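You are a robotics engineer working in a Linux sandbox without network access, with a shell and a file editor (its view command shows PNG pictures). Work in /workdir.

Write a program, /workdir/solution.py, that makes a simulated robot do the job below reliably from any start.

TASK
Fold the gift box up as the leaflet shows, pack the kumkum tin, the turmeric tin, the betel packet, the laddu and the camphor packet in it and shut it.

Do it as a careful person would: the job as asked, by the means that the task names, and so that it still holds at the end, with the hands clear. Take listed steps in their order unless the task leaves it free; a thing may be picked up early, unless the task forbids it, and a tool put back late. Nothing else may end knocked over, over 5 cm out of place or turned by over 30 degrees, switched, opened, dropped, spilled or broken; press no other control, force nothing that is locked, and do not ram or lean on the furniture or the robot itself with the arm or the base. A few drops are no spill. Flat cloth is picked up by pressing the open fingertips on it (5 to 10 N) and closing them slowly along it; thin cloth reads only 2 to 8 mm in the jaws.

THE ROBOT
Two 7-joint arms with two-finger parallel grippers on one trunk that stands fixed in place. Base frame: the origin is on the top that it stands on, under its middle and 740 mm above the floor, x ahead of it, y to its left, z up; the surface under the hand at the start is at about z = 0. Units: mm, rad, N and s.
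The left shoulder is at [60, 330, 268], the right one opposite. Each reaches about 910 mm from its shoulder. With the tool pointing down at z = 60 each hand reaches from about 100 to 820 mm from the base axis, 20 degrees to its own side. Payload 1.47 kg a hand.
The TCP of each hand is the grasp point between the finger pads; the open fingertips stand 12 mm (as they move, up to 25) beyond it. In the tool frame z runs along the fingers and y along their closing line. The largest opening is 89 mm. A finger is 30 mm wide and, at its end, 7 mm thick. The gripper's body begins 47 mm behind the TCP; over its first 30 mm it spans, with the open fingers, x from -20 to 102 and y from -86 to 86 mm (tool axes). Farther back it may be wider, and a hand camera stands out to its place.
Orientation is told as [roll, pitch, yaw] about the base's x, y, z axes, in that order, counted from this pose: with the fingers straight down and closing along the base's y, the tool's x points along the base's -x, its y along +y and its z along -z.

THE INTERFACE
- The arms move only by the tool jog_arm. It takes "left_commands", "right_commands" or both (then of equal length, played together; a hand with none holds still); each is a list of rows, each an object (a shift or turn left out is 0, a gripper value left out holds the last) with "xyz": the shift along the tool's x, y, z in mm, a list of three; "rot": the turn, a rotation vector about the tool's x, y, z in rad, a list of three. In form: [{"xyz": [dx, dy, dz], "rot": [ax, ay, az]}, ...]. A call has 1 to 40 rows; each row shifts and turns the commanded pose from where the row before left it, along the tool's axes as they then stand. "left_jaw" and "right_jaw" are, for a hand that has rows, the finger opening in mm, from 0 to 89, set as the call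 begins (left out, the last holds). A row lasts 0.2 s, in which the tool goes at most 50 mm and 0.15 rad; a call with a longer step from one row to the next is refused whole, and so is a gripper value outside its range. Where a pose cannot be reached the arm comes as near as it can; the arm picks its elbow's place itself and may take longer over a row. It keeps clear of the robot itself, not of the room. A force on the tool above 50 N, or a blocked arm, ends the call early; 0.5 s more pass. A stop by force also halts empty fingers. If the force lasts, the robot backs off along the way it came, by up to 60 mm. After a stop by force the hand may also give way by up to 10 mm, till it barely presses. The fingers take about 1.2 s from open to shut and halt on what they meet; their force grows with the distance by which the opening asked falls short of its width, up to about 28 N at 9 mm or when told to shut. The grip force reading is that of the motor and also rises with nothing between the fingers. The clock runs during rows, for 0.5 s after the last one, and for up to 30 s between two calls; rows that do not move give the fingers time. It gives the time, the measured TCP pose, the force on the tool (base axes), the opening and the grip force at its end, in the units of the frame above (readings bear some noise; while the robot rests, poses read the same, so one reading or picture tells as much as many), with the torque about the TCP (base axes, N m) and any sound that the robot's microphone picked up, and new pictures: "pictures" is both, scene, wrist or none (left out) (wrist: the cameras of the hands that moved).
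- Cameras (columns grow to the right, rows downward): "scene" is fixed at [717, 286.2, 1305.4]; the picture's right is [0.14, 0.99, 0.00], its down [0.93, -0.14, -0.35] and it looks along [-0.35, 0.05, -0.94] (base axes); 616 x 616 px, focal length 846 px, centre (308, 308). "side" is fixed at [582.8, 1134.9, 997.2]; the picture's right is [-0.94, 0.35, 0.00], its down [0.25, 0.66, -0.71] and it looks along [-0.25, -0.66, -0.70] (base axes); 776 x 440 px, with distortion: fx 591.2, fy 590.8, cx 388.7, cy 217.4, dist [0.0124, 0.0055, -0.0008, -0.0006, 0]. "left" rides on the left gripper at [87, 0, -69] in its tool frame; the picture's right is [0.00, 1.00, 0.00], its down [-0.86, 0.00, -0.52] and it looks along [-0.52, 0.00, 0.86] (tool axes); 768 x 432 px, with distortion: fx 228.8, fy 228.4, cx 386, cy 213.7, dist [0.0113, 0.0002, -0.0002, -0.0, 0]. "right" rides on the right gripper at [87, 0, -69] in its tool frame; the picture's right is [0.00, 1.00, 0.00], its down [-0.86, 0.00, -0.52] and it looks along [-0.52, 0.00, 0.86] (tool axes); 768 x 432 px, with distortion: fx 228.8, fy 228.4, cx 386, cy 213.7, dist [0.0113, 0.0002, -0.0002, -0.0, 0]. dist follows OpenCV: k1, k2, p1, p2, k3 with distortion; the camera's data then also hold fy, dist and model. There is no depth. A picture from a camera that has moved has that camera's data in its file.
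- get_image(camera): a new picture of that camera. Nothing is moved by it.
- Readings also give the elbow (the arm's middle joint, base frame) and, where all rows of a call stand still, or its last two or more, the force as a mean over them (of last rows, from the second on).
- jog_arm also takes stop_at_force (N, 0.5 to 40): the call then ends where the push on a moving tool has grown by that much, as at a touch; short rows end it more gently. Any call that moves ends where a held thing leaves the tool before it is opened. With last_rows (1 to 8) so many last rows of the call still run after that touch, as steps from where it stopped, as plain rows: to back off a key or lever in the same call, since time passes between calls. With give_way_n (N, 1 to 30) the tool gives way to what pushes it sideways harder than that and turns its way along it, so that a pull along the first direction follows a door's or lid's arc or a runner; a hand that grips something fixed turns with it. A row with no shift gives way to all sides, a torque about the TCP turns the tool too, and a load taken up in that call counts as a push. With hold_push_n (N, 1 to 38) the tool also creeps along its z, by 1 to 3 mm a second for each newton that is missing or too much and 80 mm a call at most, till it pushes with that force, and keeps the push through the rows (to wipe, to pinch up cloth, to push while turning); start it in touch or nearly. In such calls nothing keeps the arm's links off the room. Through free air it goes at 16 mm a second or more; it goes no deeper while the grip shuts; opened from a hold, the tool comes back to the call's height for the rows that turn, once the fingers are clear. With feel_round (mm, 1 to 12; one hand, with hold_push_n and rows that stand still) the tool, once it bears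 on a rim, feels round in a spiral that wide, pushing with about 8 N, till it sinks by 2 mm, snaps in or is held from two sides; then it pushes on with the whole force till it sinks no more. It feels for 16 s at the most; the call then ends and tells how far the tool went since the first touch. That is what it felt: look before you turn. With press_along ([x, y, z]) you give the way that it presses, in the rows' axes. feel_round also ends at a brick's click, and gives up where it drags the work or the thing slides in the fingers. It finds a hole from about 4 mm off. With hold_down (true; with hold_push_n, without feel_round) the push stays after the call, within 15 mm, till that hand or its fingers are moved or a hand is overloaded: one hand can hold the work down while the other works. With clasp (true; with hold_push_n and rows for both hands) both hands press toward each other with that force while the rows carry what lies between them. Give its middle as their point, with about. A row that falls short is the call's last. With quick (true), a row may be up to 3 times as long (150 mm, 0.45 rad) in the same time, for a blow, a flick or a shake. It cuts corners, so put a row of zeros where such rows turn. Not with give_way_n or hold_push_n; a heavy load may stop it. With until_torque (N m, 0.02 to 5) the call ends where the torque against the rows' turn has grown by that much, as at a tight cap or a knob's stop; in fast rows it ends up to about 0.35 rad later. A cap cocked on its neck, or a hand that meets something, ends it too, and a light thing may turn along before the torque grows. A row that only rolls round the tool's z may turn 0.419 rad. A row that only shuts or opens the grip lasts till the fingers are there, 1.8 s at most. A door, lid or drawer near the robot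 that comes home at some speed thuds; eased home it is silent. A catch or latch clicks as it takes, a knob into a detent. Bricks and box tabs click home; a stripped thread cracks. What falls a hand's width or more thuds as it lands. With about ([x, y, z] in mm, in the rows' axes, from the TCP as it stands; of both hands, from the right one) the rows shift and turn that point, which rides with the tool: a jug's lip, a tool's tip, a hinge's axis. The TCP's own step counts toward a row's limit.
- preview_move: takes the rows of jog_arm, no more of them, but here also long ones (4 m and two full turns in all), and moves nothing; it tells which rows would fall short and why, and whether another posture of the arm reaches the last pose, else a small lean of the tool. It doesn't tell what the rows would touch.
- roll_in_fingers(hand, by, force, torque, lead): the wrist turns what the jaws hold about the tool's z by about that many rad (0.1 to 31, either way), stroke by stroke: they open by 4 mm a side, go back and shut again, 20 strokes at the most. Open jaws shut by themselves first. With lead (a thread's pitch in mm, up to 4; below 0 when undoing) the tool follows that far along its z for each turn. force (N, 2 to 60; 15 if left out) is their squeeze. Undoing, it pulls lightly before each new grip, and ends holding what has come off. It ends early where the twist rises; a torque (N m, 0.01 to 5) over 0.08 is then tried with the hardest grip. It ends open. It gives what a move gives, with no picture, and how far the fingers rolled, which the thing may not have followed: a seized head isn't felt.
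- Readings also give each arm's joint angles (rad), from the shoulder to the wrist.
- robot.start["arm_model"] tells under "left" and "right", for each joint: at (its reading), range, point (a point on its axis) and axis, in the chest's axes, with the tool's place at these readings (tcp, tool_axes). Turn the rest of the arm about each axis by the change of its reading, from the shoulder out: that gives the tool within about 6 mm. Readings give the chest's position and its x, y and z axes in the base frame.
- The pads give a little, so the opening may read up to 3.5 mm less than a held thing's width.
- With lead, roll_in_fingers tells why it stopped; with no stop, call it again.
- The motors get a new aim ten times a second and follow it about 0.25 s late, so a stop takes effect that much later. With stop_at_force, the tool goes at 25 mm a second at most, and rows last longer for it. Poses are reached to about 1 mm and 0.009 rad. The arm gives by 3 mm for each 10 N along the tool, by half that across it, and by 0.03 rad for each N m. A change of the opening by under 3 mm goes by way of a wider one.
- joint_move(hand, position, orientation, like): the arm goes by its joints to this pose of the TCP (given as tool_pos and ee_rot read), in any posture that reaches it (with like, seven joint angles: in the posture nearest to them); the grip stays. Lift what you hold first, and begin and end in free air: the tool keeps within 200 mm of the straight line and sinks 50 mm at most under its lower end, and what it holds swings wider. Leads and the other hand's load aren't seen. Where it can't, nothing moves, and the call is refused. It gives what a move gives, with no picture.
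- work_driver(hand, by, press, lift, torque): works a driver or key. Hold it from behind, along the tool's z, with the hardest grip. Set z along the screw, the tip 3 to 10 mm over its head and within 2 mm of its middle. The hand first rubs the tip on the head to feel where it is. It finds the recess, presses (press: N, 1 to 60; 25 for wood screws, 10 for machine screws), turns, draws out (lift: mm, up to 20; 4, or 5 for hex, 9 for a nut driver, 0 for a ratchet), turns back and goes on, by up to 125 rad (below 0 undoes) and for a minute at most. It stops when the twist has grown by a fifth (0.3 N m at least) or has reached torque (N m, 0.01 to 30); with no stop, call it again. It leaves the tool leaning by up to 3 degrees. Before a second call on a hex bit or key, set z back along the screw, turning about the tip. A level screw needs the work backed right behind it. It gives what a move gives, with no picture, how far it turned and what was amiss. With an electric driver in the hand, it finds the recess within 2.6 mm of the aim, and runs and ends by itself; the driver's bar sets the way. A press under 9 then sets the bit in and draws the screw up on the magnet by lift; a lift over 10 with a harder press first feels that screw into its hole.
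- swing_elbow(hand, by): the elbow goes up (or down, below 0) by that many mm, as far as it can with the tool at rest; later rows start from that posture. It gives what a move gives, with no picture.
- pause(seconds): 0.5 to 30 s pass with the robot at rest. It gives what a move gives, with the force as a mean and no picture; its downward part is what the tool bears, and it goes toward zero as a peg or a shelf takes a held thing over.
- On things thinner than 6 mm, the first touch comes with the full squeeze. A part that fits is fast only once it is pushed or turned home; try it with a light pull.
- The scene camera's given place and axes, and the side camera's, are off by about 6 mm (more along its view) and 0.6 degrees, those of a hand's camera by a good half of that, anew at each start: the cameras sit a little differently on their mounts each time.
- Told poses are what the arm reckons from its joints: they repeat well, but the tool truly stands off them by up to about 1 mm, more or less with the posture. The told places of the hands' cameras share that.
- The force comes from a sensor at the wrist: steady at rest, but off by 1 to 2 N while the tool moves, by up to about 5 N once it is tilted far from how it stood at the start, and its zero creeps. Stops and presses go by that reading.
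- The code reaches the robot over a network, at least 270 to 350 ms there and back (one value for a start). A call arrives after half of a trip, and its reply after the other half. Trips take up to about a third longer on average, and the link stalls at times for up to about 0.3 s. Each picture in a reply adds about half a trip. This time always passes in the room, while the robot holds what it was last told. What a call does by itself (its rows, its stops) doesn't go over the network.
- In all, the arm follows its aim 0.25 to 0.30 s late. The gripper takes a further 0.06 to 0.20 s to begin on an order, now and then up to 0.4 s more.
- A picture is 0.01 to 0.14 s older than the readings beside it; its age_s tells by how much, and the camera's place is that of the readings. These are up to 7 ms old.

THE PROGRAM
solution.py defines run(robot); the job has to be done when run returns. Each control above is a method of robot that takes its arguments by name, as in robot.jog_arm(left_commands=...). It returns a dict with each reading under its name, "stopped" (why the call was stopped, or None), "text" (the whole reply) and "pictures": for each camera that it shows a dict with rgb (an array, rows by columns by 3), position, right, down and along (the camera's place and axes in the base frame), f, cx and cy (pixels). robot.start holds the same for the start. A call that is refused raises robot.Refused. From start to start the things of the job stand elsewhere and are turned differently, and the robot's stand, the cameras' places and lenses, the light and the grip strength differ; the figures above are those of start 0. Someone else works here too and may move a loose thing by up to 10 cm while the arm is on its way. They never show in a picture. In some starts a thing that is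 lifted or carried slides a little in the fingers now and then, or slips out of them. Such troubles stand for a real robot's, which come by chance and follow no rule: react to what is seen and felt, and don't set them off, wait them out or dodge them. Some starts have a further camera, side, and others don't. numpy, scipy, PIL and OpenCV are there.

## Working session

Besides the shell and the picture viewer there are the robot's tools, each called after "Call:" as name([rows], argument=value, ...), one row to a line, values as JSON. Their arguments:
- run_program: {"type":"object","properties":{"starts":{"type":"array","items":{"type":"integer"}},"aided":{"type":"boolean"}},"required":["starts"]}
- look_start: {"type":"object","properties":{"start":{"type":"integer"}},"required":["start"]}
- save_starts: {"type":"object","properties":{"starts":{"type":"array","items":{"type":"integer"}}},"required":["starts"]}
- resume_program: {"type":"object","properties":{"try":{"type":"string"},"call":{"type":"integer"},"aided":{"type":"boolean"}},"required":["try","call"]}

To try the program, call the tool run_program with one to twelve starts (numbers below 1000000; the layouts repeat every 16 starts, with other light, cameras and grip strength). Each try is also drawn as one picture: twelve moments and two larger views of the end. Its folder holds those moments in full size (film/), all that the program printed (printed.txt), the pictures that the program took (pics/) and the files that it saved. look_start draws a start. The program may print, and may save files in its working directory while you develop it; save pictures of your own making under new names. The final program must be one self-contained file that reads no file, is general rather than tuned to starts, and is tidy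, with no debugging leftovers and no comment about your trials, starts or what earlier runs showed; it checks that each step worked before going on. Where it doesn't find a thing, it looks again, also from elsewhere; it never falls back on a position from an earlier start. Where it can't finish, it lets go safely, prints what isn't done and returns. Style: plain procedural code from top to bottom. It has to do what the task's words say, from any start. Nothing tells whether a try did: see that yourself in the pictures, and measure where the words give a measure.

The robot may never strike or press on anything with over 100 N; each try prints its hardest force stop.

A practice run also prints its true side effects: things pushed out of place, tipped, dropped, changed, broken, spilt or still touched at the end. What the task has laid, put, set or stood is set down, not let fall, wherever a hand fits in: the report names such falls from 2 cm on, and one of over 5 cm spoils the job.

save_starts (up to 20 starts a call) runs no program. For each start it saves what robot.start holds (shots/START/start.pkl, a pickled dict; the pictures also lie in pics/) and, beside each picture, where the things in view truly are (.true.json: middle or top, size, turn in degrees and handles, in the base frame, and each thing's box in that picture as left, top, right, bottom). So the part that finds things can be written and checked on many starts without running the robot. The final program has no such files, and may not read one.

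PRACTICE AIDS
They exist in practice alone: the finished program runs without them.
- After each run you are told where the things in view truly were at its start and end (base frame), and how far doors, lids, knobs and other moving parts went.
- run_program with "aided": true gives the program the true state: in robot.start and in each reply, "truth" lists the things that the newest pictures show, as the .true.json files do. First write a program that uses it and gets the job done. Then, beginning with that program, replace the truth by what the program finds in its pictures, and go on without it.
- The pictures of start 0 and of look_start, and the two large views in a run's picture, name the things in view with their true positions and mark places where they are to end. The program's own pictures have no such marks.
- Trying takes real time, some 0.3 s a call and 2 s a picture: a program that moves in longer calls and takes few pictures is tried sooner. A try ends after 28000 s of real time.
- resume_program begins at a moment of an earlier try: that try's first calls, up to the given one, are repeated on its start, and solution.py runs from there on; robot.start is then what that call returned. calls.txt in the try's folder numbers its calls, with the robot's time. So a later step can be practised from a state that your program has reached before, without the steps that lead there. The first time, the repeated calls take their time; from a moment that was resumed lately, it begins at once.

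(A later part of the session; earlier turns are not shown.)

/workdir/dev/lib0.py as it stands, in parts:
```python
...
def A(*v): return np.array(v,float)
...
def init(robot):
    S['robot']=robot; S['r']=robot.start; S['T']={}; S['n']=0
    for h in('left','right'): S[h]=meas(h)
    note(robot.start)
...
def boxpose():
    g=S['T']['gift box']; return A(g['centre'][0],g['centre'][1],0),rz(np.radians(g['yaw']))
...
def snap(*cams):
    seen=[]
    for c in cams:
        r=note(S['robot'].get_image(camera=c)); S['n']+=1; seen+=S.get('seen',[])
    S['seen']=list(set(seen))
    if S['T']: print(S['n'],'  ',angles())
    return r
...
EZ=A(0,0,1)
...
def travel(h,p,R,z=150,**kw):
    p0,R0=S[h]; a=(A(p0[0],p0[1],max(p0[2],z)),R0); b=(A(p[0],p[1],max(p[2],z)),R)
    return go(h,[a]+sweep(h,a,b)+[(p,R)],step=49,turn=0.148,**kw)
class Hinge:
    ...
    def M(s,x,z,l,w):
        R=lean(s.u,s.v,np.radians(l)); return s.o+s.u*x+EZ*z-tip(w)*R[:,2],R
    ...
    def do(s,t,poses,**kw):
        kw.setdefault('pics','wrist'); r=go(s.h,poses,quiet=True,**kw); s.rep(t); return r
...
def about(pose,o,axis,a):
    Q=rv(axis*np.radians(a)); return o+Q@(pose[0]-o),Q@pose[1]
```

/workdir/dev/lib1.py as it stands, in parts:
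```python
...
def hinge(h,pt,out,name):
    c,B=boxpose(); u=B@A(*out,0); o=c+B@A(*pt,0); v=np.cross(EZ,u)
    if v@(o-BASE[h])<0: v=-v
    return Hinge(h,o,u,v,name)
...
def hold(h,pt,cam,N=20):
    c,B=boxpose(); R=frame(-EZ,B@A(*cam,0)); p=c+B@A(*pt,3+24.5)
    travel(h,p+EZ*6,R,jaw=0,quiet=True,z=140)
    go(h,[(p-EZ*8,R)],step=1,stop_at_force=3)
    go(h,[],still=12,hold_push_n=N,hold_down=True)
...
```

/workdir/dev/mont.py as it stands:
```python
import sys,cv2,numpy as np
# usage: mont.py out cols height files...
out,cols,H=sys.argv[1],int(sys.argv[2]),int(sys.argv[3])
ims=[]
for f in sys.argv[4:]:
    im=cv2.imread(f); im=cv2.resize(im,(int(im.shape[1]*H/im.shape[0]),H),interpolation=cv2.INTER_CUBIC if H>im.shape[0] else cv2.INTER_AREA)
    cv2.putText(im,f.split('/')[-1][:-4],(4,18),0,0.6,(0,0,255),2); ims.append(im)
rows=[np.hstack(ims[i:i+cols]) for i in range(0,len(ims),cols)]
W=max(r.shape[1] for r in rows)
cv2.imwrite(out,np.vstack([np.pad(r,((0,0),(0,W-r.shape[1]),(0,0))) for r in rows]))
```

```bash
cd /workdir; ls runs/029_start6 runs/029_start6/pics | tail -30; ls shots/6/pics; cat shots/6/pics/*scene*.true.json | head -c 2500
```

```text
runs/029_start6:
calls.txt
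film
film.png
pics
printed.txt
solution.py

runs/029_start6/pics:
139_right.json
139_right.png
140_right.json
140_right.png
143_right.json
143_right.png
144_right.json
144_right.png
146_right.json
146_right.png
147_right.json
147_right.png
148_right.json
148_right.png
149_right.json
149_right.png
151_right.json
151_right.png
152_scene.json
152_scene.png
000_left.json
000_left.png
000_left.true.json
000_right.json
000_right.png
000_right.true.json
000_scene.json
000_scene.png
000_scene.true.json
000_side.json
000_side.png
000_side.true.json
{"time_s": 0.0, "things": [{"name": "gift box", "centre": [587.0, 462.0, 2.0], "size": [203.0, 128.0, 3.0], "yaw": -127.0, "tilt": 0, "foot_top_z": [0.0, 3.0], "box": [271, 292, 389, 400]}, {"name": "kumkum tin", "centre": [439.0, 122.0, 19.0], "size": [37.0, 37.0, 20.0], "yaw": 19.0, "tilt": 0, "foot_top_z": [9.0, 29.0], "box": [157, 261, 177, 281]}, {"name": "gift box inside", "top": [588.0, 461.0, 3.0], "size": [176.0, 91.0], "yaw": -127.0}, {"name": "turmeric tin", "centre": [507.0, 169.0, 19.0], "size": [37.0, 37.0, 20.0], "yaw": 23.0, "tilt": 0, "foot_top_z": [9.0, 29.0], "box": [176, 292, 196, 312]}, {"name": "betel packet", "centre": [360.0, 256.0, 19.0], "size": [48.0, 34.0, 20.0], "yaw": 31.0, "tilt": 0, "foot_top_z": [9.0, 29.0], "box": [221, 225, 247, 252]}, {"name": "laddu", "centre": [435.0, 211.0, 24.0], "size": [37.0, 36.0, 30.0], "yaw": 27.0, "tilt": 0, "foot_top_z": [9.0, 39.0], "box": [200, 261, 219, 278]}, {"name": "camphor packet", "centre": [434.0, 302.0, 19.0], "size": [46.0, 32.0, 20.0], "yaw": 35.0, "tilt": 0, "foot_top_z": [9.0, 29.0], "box": [241, 256, 266, 284]}, {"name": "gift box right front ear", "centre": [439.0, 415.0, 2.0], "handles": [[423.0, 432.0, 2.0]], "moves": "turns", "axis": [0.6, 0.8, 0.0], "pivot":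 [461.0, 397.0, 2.0], "now": -0.0, "shut_open": [90.0, 0.0], "box": [290, 262, 325, 292]}, {"name": "gift box inner wall", "centre": [470.0, 551.0, 2.0], "handles": [[456.0, 561.0, 2.0]], "moves": "turns", "axis": [0.6, 0.8, 0.0], "pivot": [490.0, 536.0, 2.0], "now": -0.0, "shut_open": [90.0, 0.0], "box": [327, 257, 416, 327]}, {"name": "gift box wall top", "centre": [492.0, 534.0, 2.0], "moves": "turns", "axis": [0.6, 0.8, 0.0], "pivot": [495.0, 531.0, 2.0], "now": -0.0, "shut_open": [90.0, 0.0], "box": [326, 273, 404, 329]}, {"name": "gift box front wall", "centre": [515.0, 516.0, 2.0], "moves": "turns", "axis": [0.6, 0.8, 0.0], "pivot": [536.0, 501.0, 2.0], "now": -0.0, "shut_open": [90.0, 0.0], "box": [310, 274, 404, 349]}, {"name": "gift box right side", "centre": [510.0, 361.0, 2.0], "moves": "turns", "axis": [-0.8, 0.6, 0.0], "pivot": [526.0, 381.0, 2.0], "now": 0.0, "shut_open": [90.0, 0.0], "box": [252, 279, 308, 337]}, {"name": "gift box left front ear", "centre": [592.0, 618.0, 2.0], "handles": [[567.0, 623.0, 2.0]], "moves": "turns", "axis": [0.6, 0.8, 0.0], "pivot": [616.0, 601.0, 2.0], "now": -0.0, "shut_open": [90.0, 0.0], "box": [390, 329, 421, 365]}, {"name": "gift box leaflet", "centre": [459.0, 803.0,
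```

View /workdir/start0/pics/000_scene.png

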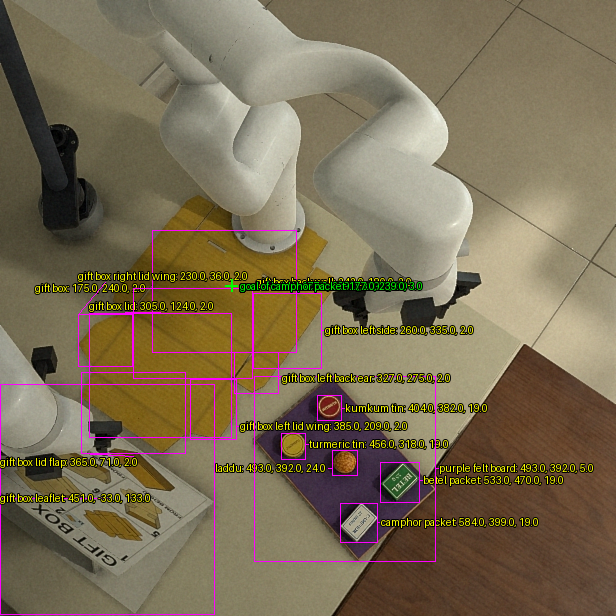

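```bash
cd /workdir; cat > dev/e21.py <<'E'
def front2(h,xw=57,L=109,th0=24):
    c,B=boxpose(); H=Hinge(h,c+B@A(xw,-64,0),B@A(0,-1,0),B@A(np.sign(xw),0,0),'front wall,wall top,inner wall')
    def K(x,z): return H.M(x+7,z,0,0)
    travel(h,*K(L+8,22),jaw=0,quiet=True,z=140)
    def Q(d):
        t=np.radians(d); return K(L*np.cos(t)+1.5*np.sin(t),1.5+L*np.sin(t)-24)
    H.do('at',[Q(th0)],step=10)
    for a,b in ((25,45),(45,70),(70,90)):
        H.do('th%d'%b,[Q(d) for d in np.arange(a+5,b+1,5)])
    def T(d,r=32):
        t=np.radians(d); return K(-3.5*(d-90)/90+r*np.cos(t)+1.5*np.sin(t),52.5+3.5*np.sin(t)+r*np.sin(t)-1.5*np.cos(t))
    for a,b in ((90,120),(120,150),(150,180)):
        H.do('top%d'%b,[T(d) for d in np.arange(a+10,b+1,10)])
    return H
def run(robot):
    init(robot); snap('scene')
    hold('right',(-28,40),(-1,0))
    H=front2('left')
    snap('scene','side')
E
cat dev/lib0.py dev/lib1.py dev/e21.py > solution.py
```

```text
(no output)
```

Call:
resume_program(try="029_start6", call=111, aided=true)

```text
start 6: the program ran to its end; ended at 306 s after 14 calls; force stops 0; side effects: gift box is still touched; gift box inner is still touched; picture: runs/030_start6/film.png
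truly, at the start (base frame, mm): gift box middle [587.0, 462.0, 2.0], turned -127.0 degrees; kumkum tin middle [439.0, 122.0, 19.0], turned 19.0 degrees; gift box inside top [588.0, 461.0, 3.0], turned -127.0 degrees; turmeric tin middle [507.0, 169.0, 19.0], turned 23.0 degrees; betel packet middle [360.0, 256.0, 19.0], turned 31.0 degrees; laddu middle [435.0, 211.0, 24.0], turned 27.0 degrees; camphor packet middle [434.0, 302.0, 19.0], turned 35.0 degrees; gift box right front ear middle [439.0, 415.0, 2.0], turned to -0.0 degrees (shut 90.0, open 0.0); gift box inner wall middle [470.0, 551.0, 2.0], turned to -0.0 degrees (shut 90.0, open 0.0); gift box wall top middle [492.0, 534.0, 2.0], turned to -0.0 degrees (shut 90.0, open 0.0); gift box front wall middle [515.0, 516.0, 2.0], turned to -0.0 degrees (shut 90.0, open 0.0); gift box right side middle [510.0, 361.0, 2.0], turned to 0.0 degrees (shut 90.0, open 0.0); gift box left front ear middle [592.0, 618.0, 2.0], turned to -0.0 degrees (shut 90.0, open 0.0); gift box leaflet middle [459.0, 803.0, 133.0], turned 36.0 degrees; purple felt board middle [435.0, 211.0, 5.0], turned 29.0 degrees; gift box right back ear middle [582.0, 307.0, 2.0], turned to 0.0 degrees (shut 90.0, open 0.0)
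truly, at the end (base frame, mm): gift box middle [303.0, -89.0, 1.0], turned 166.0 degrees; kumkum tin middle [439.0, 122.0, 19.0], turned 19.0 degrees; gift box inside top [303.0, -91.0, 3.0], turned 166.0 degrees; turmeric tin middle [507.0, 169.0, 19.0], turned 23.0 degrees; betel packet middle [360.0, 256.0, 19.0], turned 31.0 degrees; laddu middle [435.0, 211.0, 24.0], turned 27.0 degrees; camphor packet middle [434.0, 302.0, 19.0], turned 35.0 degrees; gift box left back ear middle [368.0, -171.0, 35.0], turned to 84.1 degrees (shut 90.0, open 0.0); gift box inner wall middle [311.0, -60.0, 68.0], turned to 7.0 degrees (shut 90.0, open 0.0); gift box back wall middle [281.0, -176.0, 1.0], turned to 0.1 degrees (shut 90.0, open 0.0); gift box right front ear middle [232.0, -23.0, 34.0], turned to 118.2 degrees (shut 90.0, open 0.0); gift box wall top middle [317.0, -36.0, 54.0], turned to 47.5 degrees (shut 90.0, open 0.0); gift box front wall middle [318.0, -30.0, 27.0], turned to 97.1 degrees (shut 90.0, open 0.0); gift box left side middle [410.0, -116.0, 26.0], turned to 71.8 degrees (shut 90.0, open 0.0); gift box right side middle [197.0, -62.0, 26.0], turned to 71.8 degrees (shut 90.0, open 0.0); gift box left front ear middle [397.0, -65.0, 34.0], turned to 118.2 degrees (shut 90.0, open 0.0)
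truly, parts that move: gift box right front ear turns from 90 (shut) to 0 (open) degrees: -0 at the start, -0 to 118.2 on the way, 118.2 at the end; gift box inner wall turns from 90 (shut) to 0 (open) degrees: -0 at the start, -0 to 13.3 on the way, 7 at the end; gift box wall top turns from 90 (shut) to 0 (open) degrees: -0 at the start, -0 to 47.5 on the way, 47.5 at the end; gift box front wall turns from 90 (shut) to 0 (open) degrees: -0 at the start, -0 to 97.1 on the way, 97.1 at the end; gift box right side turns from 90 (shut) to 0 (open) degrees: 0 at the start, 0 to 74.9 on the way, 71.8 at the end; gift box left front ear turns from 90 (shut) to 0 (open) degrees: -0 at the start, -0 to 120.5 on the way, 118.2 at the end; gift box right back ear turns from 90 (shut) to 0 (open) degrees: 0 at the start, 0 to 83.8 on the way, 83.7 at the end; gift box left side turns from 90 (shut) to 0 (open) degrees: 76.8 at the start, 71.8 to 89.9 on the way, 71.8 at the end
1    box [302.0, -89.0, 2.0] yaw 165.0 tilt 0 | bw=-0 fw=24 iw=1 lbe=84 lfe=84 ls=77 rbe=84 rfe=84 wt=1
3 right t 281.6 err [0.  0.7 8.2] rerr 0.006 pos [ 318.7 -134.2   27.7] F [0.6, -0.5, 0.3] w 0.0 stop stopped in row 7 (right hand): the force on the to []
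4 right t 284.9 err [ 0.5  0.3 -0.7] rerr 0.003 pos [ 319.2 -133.9   27. ] F [-4.5, -3.1, 18.4] w 0.0 stop  []
6 at tipmid 111.6 21.8 lean 0.0 w 0.0 gf 14.9 F 13.0 5.3 M -0.12  [303.0, -89.0, 1.0] 0 [24.1, 1.1, 1.1] []
7 th45 tipmid 85.8 54.6 lean -0.1 w 0.0 gf 15.3 F 2.1 0.1 M -0.04  [303.0, -89.0, 2.0] 0 [43.6, 4.8, 4.1] []
8 th70 tipmid 45.9 80.5 lean -0.1 w 0.0 gf 14.9 F 2.0 1.3 M -0.04  [303.0, -89.0, 2.0] 0 [65.7, 7.2, 6.3] []
9 th90 tipmid 8.3 86.2 lean 0.0 w 0.0 gf 14.9 F 1.9 0.7 M -0.04  [303.0, -89.0, 2.0] 0 [87.4, 7.0, 6.1] []
10 top120 tipmid -8.8 84.6 lean 0.0 w 0.0 gf 14.8 F 2.9 1.1 M 0.03  [303.0, -89.0, 2.0] 0 [95.0, 10.9, 8.9] []
11 top150 tipmid -23.7 75.1 lean -0.2 w 0.0 gf 14.7 F 2.1 5.3 M -0.01  [303.0, -89.0, 1.0] 0 [96.6, 27.9, 13.3] []
12 top180 tipmid -29.5 67.1 lean -0.2 w 0.0 gf 14.3 F 11.3 28.1 M 0.11  [303.0, -89.0, 1.0] 0 [97.1, 47.1, 7.5] []
14    box [303.0, -89.0, 1.0] yaw 166.0 tilt 0 | bw=0 fw=97 iw=7 lbe=84 lfe=118 ls=72 rfe=118 rs=72 wt=48
```

View /workdir/runs/030_start6/film.png

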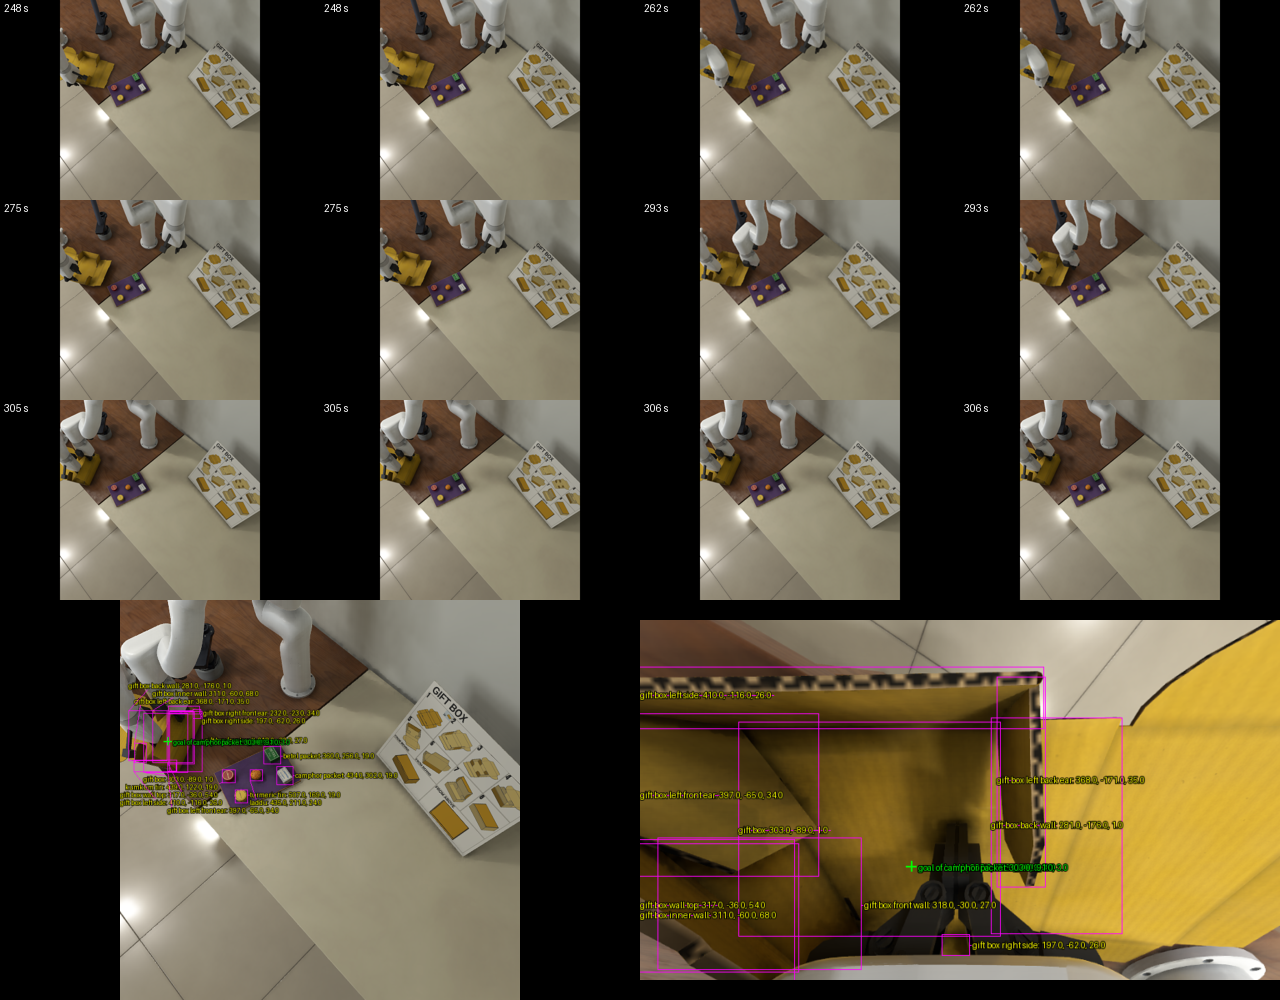

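```bash
cd /workdir; ls runs/030_start6/pics runs/030_start6/film; cat runs/030_start6/calls.txt | tail -16
```

```text
runs/030_start6/film:
00_248s.png
01_248s.png
02_262s.png
03_262s.png
04_275s.png
05_275s.png
06_293s.png
07_293s.png
08_305s.png
09_305s.png
10_306s.png
11_306s.png

runs/030_start6/pics:
153_right.json
153_right.png
154_scene.json
154_scene.png
160_left.json
160_left.png
161_left.json
161_left.png
162_left.json
162_left.png
163_left.json
163_left.png
164_left.json
164_left.png
165_left.json
165_left.png
166_left.json
166_left.png
167_scene.json
167_scene.png
168_side.json
168_side.png
110 272.5 s jog_arm
111 274.0 s jog_arm
112 274.6 s get_image
113 279.3 s jog_arm
114 281.6 s jog_arm
115 284.9 s jog_arm
116 293.2 s jog_arm
117 294.4 s jog_arm
118 296.2 s jog_arm
119 298.2 s jog_arm
120 300.0 s jog_arm
121 301.6 s jog_arm
122 303.2 s jog_arm
123 304.7 s jog_arm
124 305.3 s get_image
125 305.8 s get_image
```

```bash
cd /workdir; python3 dev/mont.py /tmp/m.png 2 432 runs/030_start6/pics/16{2,3,4,5,6}_left.png runs/030_start6/pics/168_side.png
```

```text
(no output)
```

View /tmp/m.png

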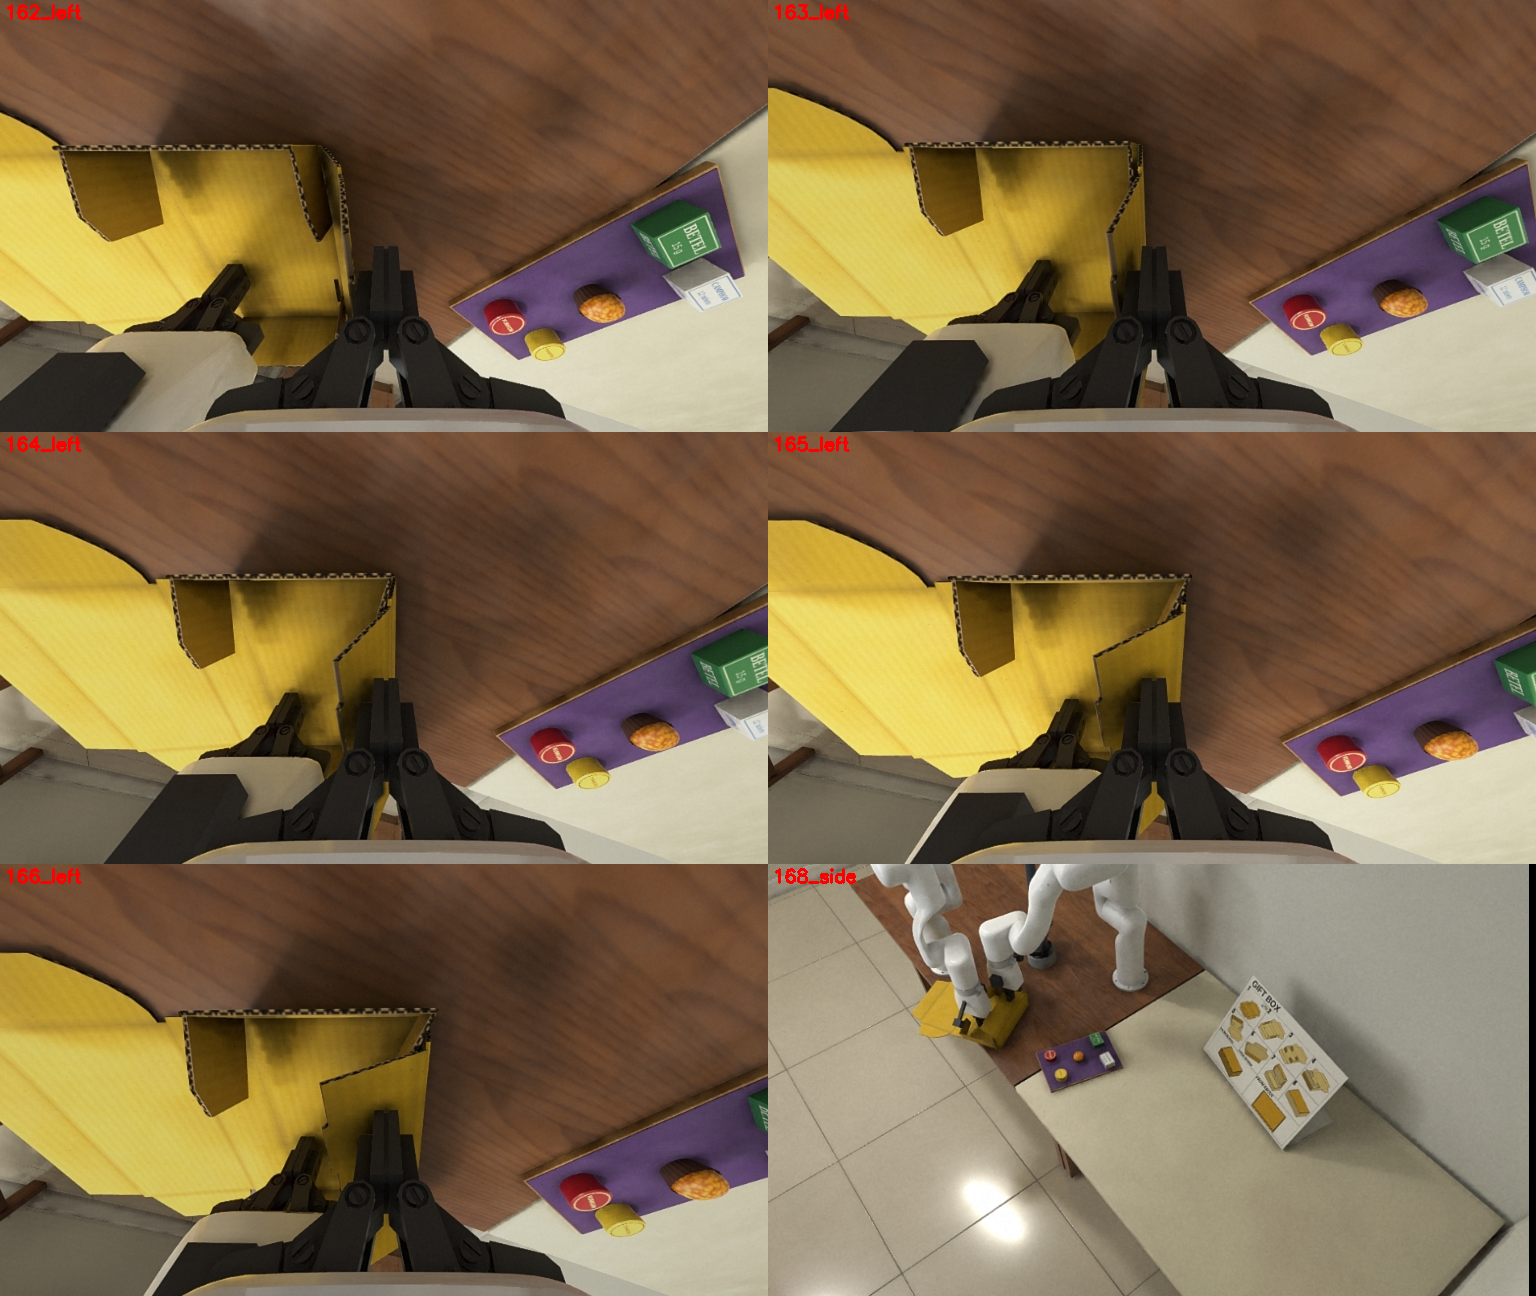

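```bash
cd /workdir; for r in 020 021 022 023 024 025 026 027 028; do echo "== $r: $(wc -l < runs/${r}_start6/calls.txt) lines"; head -3 runs/${r}_start6/calls.txt | cut -c1-200; sed -n '/^def run/,$p' runs/${r}_start6/solution.py; tail -1 runs/${r}_start6/printed.txt | cut -c1-200; done
```

```text
== 020: 32 lines
1 7.6 s jog_arm
2 9.2 s jog_arm
3 12.2 s jog_arm
def run(robot):
    init(robot)
    h='left'
    c,B=A(587,464,0),rz(np.radians(-127))
    u=B@A(1,0,0); v=B@A(0,1,0); o=c+u*101.6
    if v@(o-A(60,330,0))<0: v=-v
    def M_(x,z,l,w):
        l=np.radians(l); R=lean(u,v,l)
        return o+u*x+EZ*z-tip(w)*R[:,2],R
    def P(x,z,l,w):
        l=np.radians(l)
        R=lean(u,v,l); n=np.cos(l)*u+np.sin(l)*EZ
        return o+u*x+EZ*z+(w/2+7)*n-tip(w)*R[:,2],R
    def rep(s,name='gift box right side'):
        r=S['r']; m,M=meas(h); w=r[h+'_grip_width']; n=M[:,1]*np.sign(M[:,1]@u)
        k=m+tip(w)*M[:,2]-o; F=A(*r[h+'_contact_force'])
        print(s,'tipmid %.1f %.1f'%(k@u,k[2]),'lean %.1f'%np.degrees(np.arcsin(n[2])),'w',w,'gf',r[h+'_gripper_force'],'F %.1f %.1f'%(F@u,F[2]),'M %.2f'%(A(*r[h+'_moment'])@np.cross(u,EZ)),(r['stopped'] or '')[:60],S['T'].get('gift box',{}).get('centre'),S['T'].get('gift box',{}).get('tilt'),S['T'].get(name,{}).get('now'))
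    x0=51.4+4-96
    go(h,[P(x0,-3,0,89)],jaw=89,step=20,still=1,quiet=True);rep('press')
    go(h,[P(x0,-5,0,82)],jaw=75,still=3,quiet=True,pics='wrist');rep('pinch')
    for l,j in ((10,75),(16,71),(22,67),(28,62)):
        w=S['r'][h+'_grip_width']
        go(h,[P(x0+2,-6,l,min(w,j+5))],jaw=j,quiet=True,pics='wrist',turn=0.08);rep('l%d'%l)
    go(h,[P(x0+2,20,20,89),P(x0,50,0,89)],jaw=89,pics='wrist');rep('free')
    c,B=boxpose(); o=c+u*101.6
    go(h,[M_(24,40,0,62)],jaw=64,still=2,quiet=True);rep('open')
    go(h,[M_(24,4.5,0,50)],still=1,quiet=True,pics='wrist');rep('down')
    go(h,[M_(24,4.5,0,50)],jaw=0,still=2,quiet=True,pics='wrist');rep('close')
    for z in (8,12,16,20,24):
        go(h,[M_(20,z,0,S['r'][h+'_grip_width'])],still=1,quiet=True,pics='wrist');rep('z%d'%z)
    snap('scene')
16    box [611.0, 496.0, 2.0] yaw -127.0 tilt 0 | bw=0 fw=0 iw=-0 rbe=0 rfe=0 rlw=0 rs=34 wt=-0
== 021: 20 lines
1 7.6 s jog_arm
2 9.2 s jog_arm
3 12.2 s jog_arm
def run(robot):
    init(robot)
    h='left'
    c,B=A(587,462,0),rz(np.radians(-127))
    u=B@A(1,0,0); v=B@A(0,1,0); o=c+u*101.6
    if v@(o-A(60,330,0))<0: v=-v
    H=Hinge(h,o,u,v,'right side')
    x0=51.4+4-96
    H.do('press',[H.P(x0,-9,1,89)],still=1,pics='none')
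    H.do('pinch',[H.P(x0,-9,1,89)],jaw=0,still=2)
    for l in (8,14,20,26,32):
        H.do('l%d'%l,[H.P(x0+2,-12,l,H.w())],turn=0.08)
    H.do('free',[H.P(x0+2,20,20,89),H.P(x0,50,0,89)],jaw=89)
    c,B=boxpose(); H.o=c+u*101.6
    H.do('open',[H.M(24,40,0,62)],jaw=64,still=2,pics='none')
    H.do('down',[H.M(24,3,0,62)],still=1)
    H.do('close',[H.M(24,0,0,62)],jaw=0,still=2)
    for x,z in ((22,8),(18,14),(12,20),(6,26),(0,28)):
        H.do('z%d'%z,[H.M(x,z,0,H.w())],still=1)
    snap('scene')
17    box [620.0, 509.0, 4.0] yaw -127.0 tilt 1 | bw=0 fw=0 iw=0 rbe=0 rfe=-0 rlw=0 rs=28 wt=0
== 022: 21 lines
1 7.6 s jog_arm
2 9.2 s jog_arm
3 11.0 s jog_arm
def run(robot):
    init(robot)
    h='left'
    c,B=A(587,462,0),rz(np.radians(-127))
    u=B@A(1,0,0); v=B@A(0,1,0); o=c+u*101.6
    if v@(o-A(60,330,0))<0: v=-v
    H=Hinge(h,o,u,v,'right side')
    ax=np.cross(u,EZ)
    H.do('open',[H.M(30,30,-3.5,52)],jaw=52,still=3,pics='none')
    H.do('press',[H.M(30,-5,-3,52)],still=1,step=15)
    H.do('pinch',[H.M(30,-5,-3,52)],jaw=0,still=2)
    for z in (0,4,8,12):
        H.do('z%d'%z,[H.M(30,z,-3,H.w())],still=0)
    c,B=boxpose(); H.o=c+u*101.6
    p0=S[h]
    for l in (10,20,30,40):
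        H.do('l%d'%l,[about(p0,H.o+1.5*EZ,ax,l)],turn=0.1)
    c,B=boxpose(); H.o=c+u*101.6
    H.do('open',[],jaw=70,still=4)
    H.do('free',[H.M(20,70,0,62)])
    c,B=boxpose(); H.o=c+u*101.6
    th=np.radians(S['T']['gift box right side']['now'])
    H.do('down',[H.M(20,5,0,62)],still=1)
    H.do('close',[H.M(20,5,0,62)],jaw=0,still=2)
    for x,z in ((15,12),(8,20),(0,26)):
        H.do('z%d'%z,[H.M(x,z,0,H.w())],still=1)
    snap('scene')
19    box [602.0, 476.0, 2.0] yaw -127.0 tilt 0 | bw=0 fw=0 iw=-0 l=-0 rbe=0 rfe=1 rlw=0 rs=-0 wt=-0
== 023: 25 lines
1 7.6 s jog_arm
2 9.2 s jog_arm
3 10.8 s jog_arm
def run(robot):
    init(robot)
    h='left'
    c,B=A(587,462,0),rz(np.radians(-127))
    u=B@A(1,0,0); v=B@A(0,1,0); o=c+u*101.6
    if v@(o-A(60,330,0))<0: v=-v
    H=Hinge(h,o,u,v,'right side')
    ax=np.cross(u,EZ)
    x0=51.4+4-96
    H.do('press',[H.P(x0,-5,0.3,89)],still=1,step=10,pics='none')
    H.do('pinch',[H.P(x0,-5,0.3,84)],jaw=74,still=3)
    H.do('l',[H.P(x0+1,-6,8,80),H.P(x0+2,-6,15,79)],turn=0.08)
    H.do('l',[H.P(x0+2,-6,17,77)],jaw=70,turn=0.08,still=5)
    H.do('free',[H.P(x0+2,0,17,89)],jaw=89,still=2)
    c,B=boxpose(); H.o=c+u*101.6
    H.do('open',[H.M(26,25,5,60)],jaw=60,still=1)
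    H.do('press',[H.M(26,-5,0,60)],still=1,step=15)
    H.do('pinch',[H.M(26,-3,0,52)],jaw=0,still=2)
    for z in (4,10,16):
        H.do('z%d'%z,[H.M(26,z,0,H.w())],still=0)
    c,B=boxpose(); H.o=c+u*101.6
    p0=S[h]
    for l in (10,20,30,40):
        H.do('l%d'%l,[about(p0,H.o+1.5*EZ,ax,l)],turn=0.1)
    H.do('open',[],jaw=70,still=4)
    H.do('free',[H.M(20,70,0,62)])
    c,B=boxpose(); H.o=c+u*101.6
    H.do('down',[H.M(20,5,0,62)],still=1)
    H.do('close',[H.M(20,5,0,62)],jaw=0,still=2)
    for x,z in ((15,12),(8,20),(0,26)):
        H.do('z%d'%z,[H.M(x,z,0,H.w())],still=1)
    snap('scene')
23    box [595.0, 474.0, 5.0] yaw -127.0 tilt 1 | bw=0 fw=0 iw=-0 l=0 rbe=0 rfe=-0 rlw=0 rs=88 wt=-0
== 024: 37 lines
1 7.6 s jog_arm
2 9.2 s jog_arm
3 10.8 s jog_arm
def run(robot):
    init(robot)
    h='left'
    snap('left')
    c,B=boxpose()
    u=B@A(1,0,0); v=B@A(0,1,0); o=c+u*101.6
    if v@(o-A(60,330,0))<0: v=-v
    H=Hinge(h,o,u,v,'right side,right front ear,right back ear')
    ax=np.cross(u,EZ)
    H.do('down',[H.M(0,18,0,3)])
    p0=S[h]
    for l in (20,35,40):
        H.do('l%d'%l,[about(p0,H.o+1.5*EZ,ax,l)],turn=0.14,still=20 if l==40 else 0)
    H.do('back',[p0])
    H.do('lift',[H.M(0,120,0,3)],step=25)
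    H.do('lift',[H.M(0,220,0,3)],step=25,pics='both')
    snap('side')
    B2=rz(0); c2=A(400,-40,0)
    u=B2@A(1,0,0); sg=np.sign(v@B@A(0,1,0)); v=B2@A(0,1,0)*sg
    H.o,H.u,H.v=c2+u*101.6,u,v
    print(split(h,*S[h]),split(h,*H.M(0,220,0,3)))
    H.do('carry',sweep(h,S[h],H.M(0,220,0,3)),pics='both',step=49,turn=0.148)
    H.do('down',[H.M(0,20,0,3)],step=25,pics='both')
    H.do('open',[],jaw=50,still=3)
    H.do('up',[H.M(0,200,0,3)],pics='both')
13 up tipmid 8.3 201.4 lean 0.0 w 49.5 gf 0.0 F -0.1 -0.3 M 0.00  [424.0, 126.0, 34.0] 7 [74.5, -1.4, -1.3] []
== 025: 37 lines
1 7.6 s jog_arm
2 9.2 s jog_arm
3 10.8 s jog_arm
def run(robot):
    init(robot)
    h='left'
    snap('left')
    c,B=boxpose()
    u=B@A(1,0,0); v=B@A(0,1,0); o=c+u*101.6
    if v@(o-A(60,330,0))<0: v=-v
    H=Hinge(h,o,u,v,'right side,right front ear,right back ear')
    ax=np.cross(u,EZ)
    H.do('down',[H.M(0,18,0,3)])
    p0=S[h]
    for l in (20,35,40):
        H.do('l%d'%l,[about(p0,H.o+1.5*EZ,ax,l)],turn=0.14,still=20 if l==40 else 0)
    H.do('back',[p0])
    travel('right',A(250,-600,300),rz(1.5)@DOWN)
    H.do('lift',[H.M(0,280,0,3)],step=35,pics='none')
    B2=rz(np.radians(144)); c2=A(306,-74,0)
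    u=B2@A(1,0,0); sg=np.sign(v@B@A(0,1,0)); v=B2@A(0,1,0)*sg
    H.o,H.u,H.v=c2+u*101.6,u,v
    print(split(h,*S[h]),split(h,*H.M(0,280,0,3)))
    H.do('carry',sweep(h,S[h],H.M(0,280,0,3)),pics='both',step=49,turn=0.148)
    H.do('down',[H.M(0,20,0,3)],step=25,pics='both')
    H.do('open',[],jaw=50,still=3)
    H.do('up',[H.M(0,200,0,3)],pics='both')
13 up tipmid -0.6 203.8 lean 0.2 w 49.5 gf 0.1 F 0.4 -0.3 M -0.07  [312.0, -68.0, 2.0] 0 [74.8, -0.0, -0.1] []
== 026: 68 lines
1 7.6 s jog_arm
2 9.2 s jog_arm
3 10.8 s jog_arm
def run(robot):
    init(robot)
    h='left'
    B2=rz(np.radians(144)); c2=A(259,-27,0)
    u=B2@A(1,0,0); v=B2@A(0,1,0)
    H=Hinge(h,c2+u*101.6,u,v,'right side')
    H.do('carry',sweep(h,S[h],H.M(0,280,0,3)),pics='none',step=49,turn=0.148)
    H.do('down',[H.M(0,18,0,3)],step=35,pics='none')
    H.do('open',[],jaw=50,still=1,pics='none')
    H.do('up',[H.M(0,120,0,3)])
    travel('left',*PARK['left'])
    raise_panel(hinge('right',(-101.6,0),(-1,0),'left side'),51.4,top=43)
    ear('right',-1,-1)
    snap('scene')
34    box [255.0, -33.0, 2.0] yaw 152.0 tilt 0 | bw=-1 fw=1 iw=1 lbe=-0 lfe=82 ls=77 rfe=0 rs=74 wt=1
== 027: 95 lines
1 7.6 s jog_arm
2 9.2 s jog_arm
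3 10.8 s jog_arm
def run(robot):
    init(robot); snap('right')
    shift('right',-1,A(285,-70,0),144)
    ear('right',-1,1)
    ear('right',1,1)
    ear('right',1,-1)
    snap('scene')
28    box [285.0, -60.0, 2.0] yaw 137.0 tilt 0 | bw=-0 fw=0 iw=1 lfe=82 ls=76 rbe=84 rfe=84 rs=75 wt=1
== 028: 116 lines
1 7.6 s jog_arm
2 9.2 s jog_arm
3 10.8 s jog_arm
def run(robot):
    init(robot); snap('right')
    shift('right',-1,A(300,-90,0),165)
    hold('right',(-28,40),(-1,0))
    front1('left')
    snap('scene','right')
22    box [302.0, -89.0, 2.0] yaw 166.0 tilt 0 | bw=0 fw=-0 lbe=84 lfe=82 ls=77 l=4 rbe=84 rfe=84 rs=75
```

```bash
cd /workdir; sed -n 30,68p runs/026_start6/calls.txt | tr '\n' ';'; echo; cut -c1-200 runs/026_start6/printed.txt
```

```text
30 61.8 s jog_arm;31 70.8 s jog_arm;32 73.8 s jog_arm;33 76.5 s jog_arm;34 81.2 s jog_arm;35 82.7 s jog_arm;36 85.2 s jog_arm;37 88.2 s jog_arm;38 89.7 s jog_arm;39 94.5 s jog_arm;40 101.1 s jog_arm;41 102.6 s jog_arm;42 104.0 s jog_arm;43 106.5 s jog_arm;44 108.2 s jog_arm;45 109.7 s jog_arm;46 111.1 s jog_arm;47 113.6 s jog_arm;48 115.5 s jog_arm;49 118.1 s jog_arm;50 121.3 s jog_arm;51 123.7 s jog_arm;52 126.0 s jog_arm;53 128.2 s jog_arm;54 135.5 s jog_arm;55 138.7 s jog_arm;56 140.3 s jog_arm;57 141.8 s jog_arm;58 143.9 s jog_arm;59 145.2 s jog_arm;60 146.7 s jog_arm;61 147.9 s jog_arm;62 150.3 s jog_arm;63 152.6 s jog_arm;64 157.7 s jog_arm;65 160.6 s jog_arm;66 162.4 s jog_arm;67 163.6 s jog_arm;68 164.1 s get_image;
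1 carry tipmid 0.4 281.0 lean 0.1 w 2.7 gf 19.0 F 0.4 -0.8 M -0.02  [243.0, 14.0, 187.0] 51 [40.1] []
2 down tipmid 0.6 21.0 lean 0.2 w 2.7 gf 19.2 F 1.7 9.9 M 0.03  [264.0, -19.0, 3.0] 1 [90.9] []
3 open tipmid 1.2 22.3 lean 0.5 w 49.5 gf 0.0 F -0.1 -0.2 M 0.03  [264.0, -19.0, 3.0] 1 [74.8] []
4 up tipmid 1.2 122.8 lean 0.3 w 49.5 gf 0.1 F 0.4 -0.2 M -0.04  [264.0, -19.0, 3.0] 1 [74.8] []
5 left t 94.5 err [ 1.4 -0.3  1.7] rerr 0.012 pos [331.4 479.7 301.7] F [-0.1, 0.1, -0.6] w 49.5 stop  []
7 press tipmid 8.2 1.2 lean -0.6 w 90.1 gf 2.4 F -5.6 17.2 M -0.48  [265.0, -19.0, 2.0] 0 [0.7] []
8 pinch tipmid 10.3 2.1 lean -1.2 w 81.9 gf 22.0 F 4.3 20.3 M -0.84  [265.0, -19.0, 2.0] 0 [1.6] []
9 tilt tipmid 5.0 7.3 lean 15.9 w 73.7 gf 1.1 F -2.2 4.2 M 0.05  [259.0, -16.0, 2.0] 0 [8.0] []
10 free tipmid 11.7 18.2 lean 11.9 w 88.9 gf 0.0 F -1.0 0.3 M 0.13  [259.0, -17.0, 3.0] 1 [8.0] []
11 open tipmid 24.9 17.9 lean 3.0 w 60.8 gf 0.1 F -0.3 -0.3 M 0.06  [259.0, -17.0, 3.0] 1 [8.0] []
12 press tipmid 23.1 1.4 lean -0.8 w 63.2 gf 6.1 F -4.7 14.6 M -0.46  [261.0, -17.0, 2.0] 0 [8.0] []
13 pinch tipmid 29.5 4.2 lean -0.8 w 39.4 gf 23.8 F 6.5 19.8 M -0.49  [261.0, -17.0, 2.0] 0 [11.5] []
14 lift tipmid 25.0 16.9 lean -0.5 w 14.8 gf 27.4 F 2.1 6.3 M -0.37  [249.0, -11.0, 2.0] 0 [24.9] []
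theta 23.23073098046652 [331.8 -68.2   0. ]
15 lean tipmid 21.1 40.2 lean 39.6 w 12.5 gf 21.2 F -1.0 8.0 M 0.00  [250.0, -11.0, 2.0] 0 [66.2] []
16 open tipmid 15.8 46.2 lean 39.2 w 69.4 gf 0.1 F -1.9 1.4 M 0.08  [241.0, -4.0, 3.0] 1 [33.6] []
17 free tipmid 19.1 5.9 lean -0.2 w 69.4 gf 0.1 F -0.7 0.0 M 0.09  [241.0, -4.0, 3.0] 1 [33.6] []
18 close tipmid 19.3 10.8 lean -0.6 w 28.9 gf 25.3 F -0.4 18.2 M -0.58  [245.0, -7.0, 2.0] 0 [41.2] []
19 up tipmid 12.3 22.1 lean -0.7 w 14.4 gf 23.5 F -3.6 11.0 M -0.47  [245.0, -7.0, 2.0] 0 [62.7] []
20 over tipmid -11.3 14.4 lean 43.2 w 2.7 gf 15.4 F -1.4 4.8 M 0.07  [259.0, -17.0, 2.0] 0 [133.0] []
21 back tipmid -0.9 18.6 lean 0.0 w 2.7 gf 15.3 F 0.5 3.2 M -0.07  [258.0, -17.0, 2.0] 0 [89.9] []
22 open tipmid -1.0 17.8 lean 0.0 w 40.2 gf 0.0 F -0.0 -0.1 M -0.01  [257.0, -17.0, 2.0] 0 [76.3] []
23 up tipmid -1.1 110.5 lean 0.0 w 40.2 gf 0.1 F 0.0 -0.4 M -0.00  [257.0, -17.0, 2.0] 0 [76.3] []
25 down tipmid 3.3 27.5 lean 0.0 w 40.2 gf 0.1 F 0.1 -0.2 M -0.02  [257.0, -17.0, 2.0] 0 [-1.4, 76.3] []
26 pinch tipmid -1.4 26.8 lean 0.0 w 2.7 gf 24.6 F 0.3 0.2 M -0.07  [256.0, -19.0, 2.0] 0 [-1.1, 89.5] []
27 pitch tipmid -1.8 28.9 lean 0.0 w 3.1 gf 24.7 F 0.2 2.4 M 0.00  [256.0, -20.0, 3.0] 1 [-1.0, 89.8] []
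28 roll tipmid -31.5 27.9 lean 1.2 w 3.1 gf 24.7 F 0.6 1.9 M 0.01  [254.0, -22.0, 3.0] 1 [55.1, 89.2] []
29 roll tipmid -35.3 26.9 lean -1.5 w 2.7 gf 24.8 F -0.7 1.2 M -0.00  [255.0, -22.0, 2.0] 1 [104.0, 90.0] []
30 roll tipmid -15.4 26.4 lean -0.7 w 2.7 gf 24.8 F -0.6 3.0 M -0.01  [255.0, -32.0, 3.0] 1 [148.7, 90.3] []
31 back tipmid -36.8 26.4 lean -0.1 w 3.1 gf 25.2 F -0.4 -0.1 M 0.01  [255.0, -33.0, 2.0] 0 [82.5, 89.4] []
32 open tipmid -36.7 26.6 lean 0.1 w 30.0 gf 0.1 F -0.2 0.1 M 0.02  [255.0, -33.0, 2.0] 0 [82.5, 76.6] []
33 up tipmid -36.7 116.1 lean -0.1 w 30.0 gf 0.1 F 0.2 -0.2 M -0.03  [255.0, -33.0, 2.0] 0 [82.5, 76.6] []
34    box [255.0, -33.0, 2.0] yaw 152.0 tilt 0 | bw=-1 fw=1 iw=1 lbe=-0 lfe=82 ls=77 rfe=0 rs=74 wt=1
```

```bash
cd /workdir; cat >> dev/lib1.py <<'E'
def overbend(h,pt,out,name,top=57,zt=18):
    H=hinge(h,pt,out,name); ax=np.cross(H.u,EZ)
    travel(h,*H.M(5,zt+1,0,3),jaw=44,quiet=True,z=120)
    p0=H.M(0,zt,0,3)
    H.do('pinch',[p0],jaw=0,still=2,pics='none')
    H.do('over',[about(p0,H.o+1.5*EZ,ax,l) for l in np.linspace(0,top,8)],turn=0.145,still=20,pics='both')
    H.do('back',[about(p0,H.o+1.5*EZ,ax,l) for l in np.linspace(top,0,8)],turn=0.145,pics='none')
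    H.do('open',[],jaw=40,still=1,pics='none')
    H.do('up',[H.M(0,110,0,3)])
def front2(h,xw=57,L=109,th0=24):
    c,B=boxpose(); H=Hinge(h,c+B@A(xw,-64,0),B@A(0,-1,0),B@A(np.sign(xw),0,0),'front wall,wall top,inner wall,left front ear,right front ear,left side,right side')
    def K(x,z): return H.M(x+7,z,0,0)
    travel(h,*K(L+8,22),jaw=0,quiet=True,z=140)
    def Q(d):
        t=np.radians(d); return K(L*np.cos(t)+1.5*np.sin(t),1.5+L*np.sin(t)-24)
    H.do('at',[Q(th0)],step=2,stop_at_force=2)
    for a,b in ((25,90),):
        H.do('th%d'%b,[Q(d) for d in np.arange(a+5,b+1,5)])
    def T(d,r=32):
        t=np.radians(d); return K(-3.5*(d-90)/90+r*np.cos(t)+1.5*np.sin(t),52.5+3.5*np.sin(t)+r*np.sin(t)-1.5*np.cos(t))
    for a,b in ((90,120),(120,150),(150,180)):
        H.do('top%d'%b,[T(d) for d in np.arange(a+10,b+1,10)])
    return H
E
cat > dev/e22.py <<'E'
def run(robot):
    init(robot); snap('right')
    overbend('right',(-101.6,0),(-1,0),'left side',58)
    overbend('right',(101.6,0),(1,0),'right side',55)
    snap('scene')
E
cat dev/lib0.py dev/lib1.py dev/e22.py > solution.py
```

```text
(no output)
```

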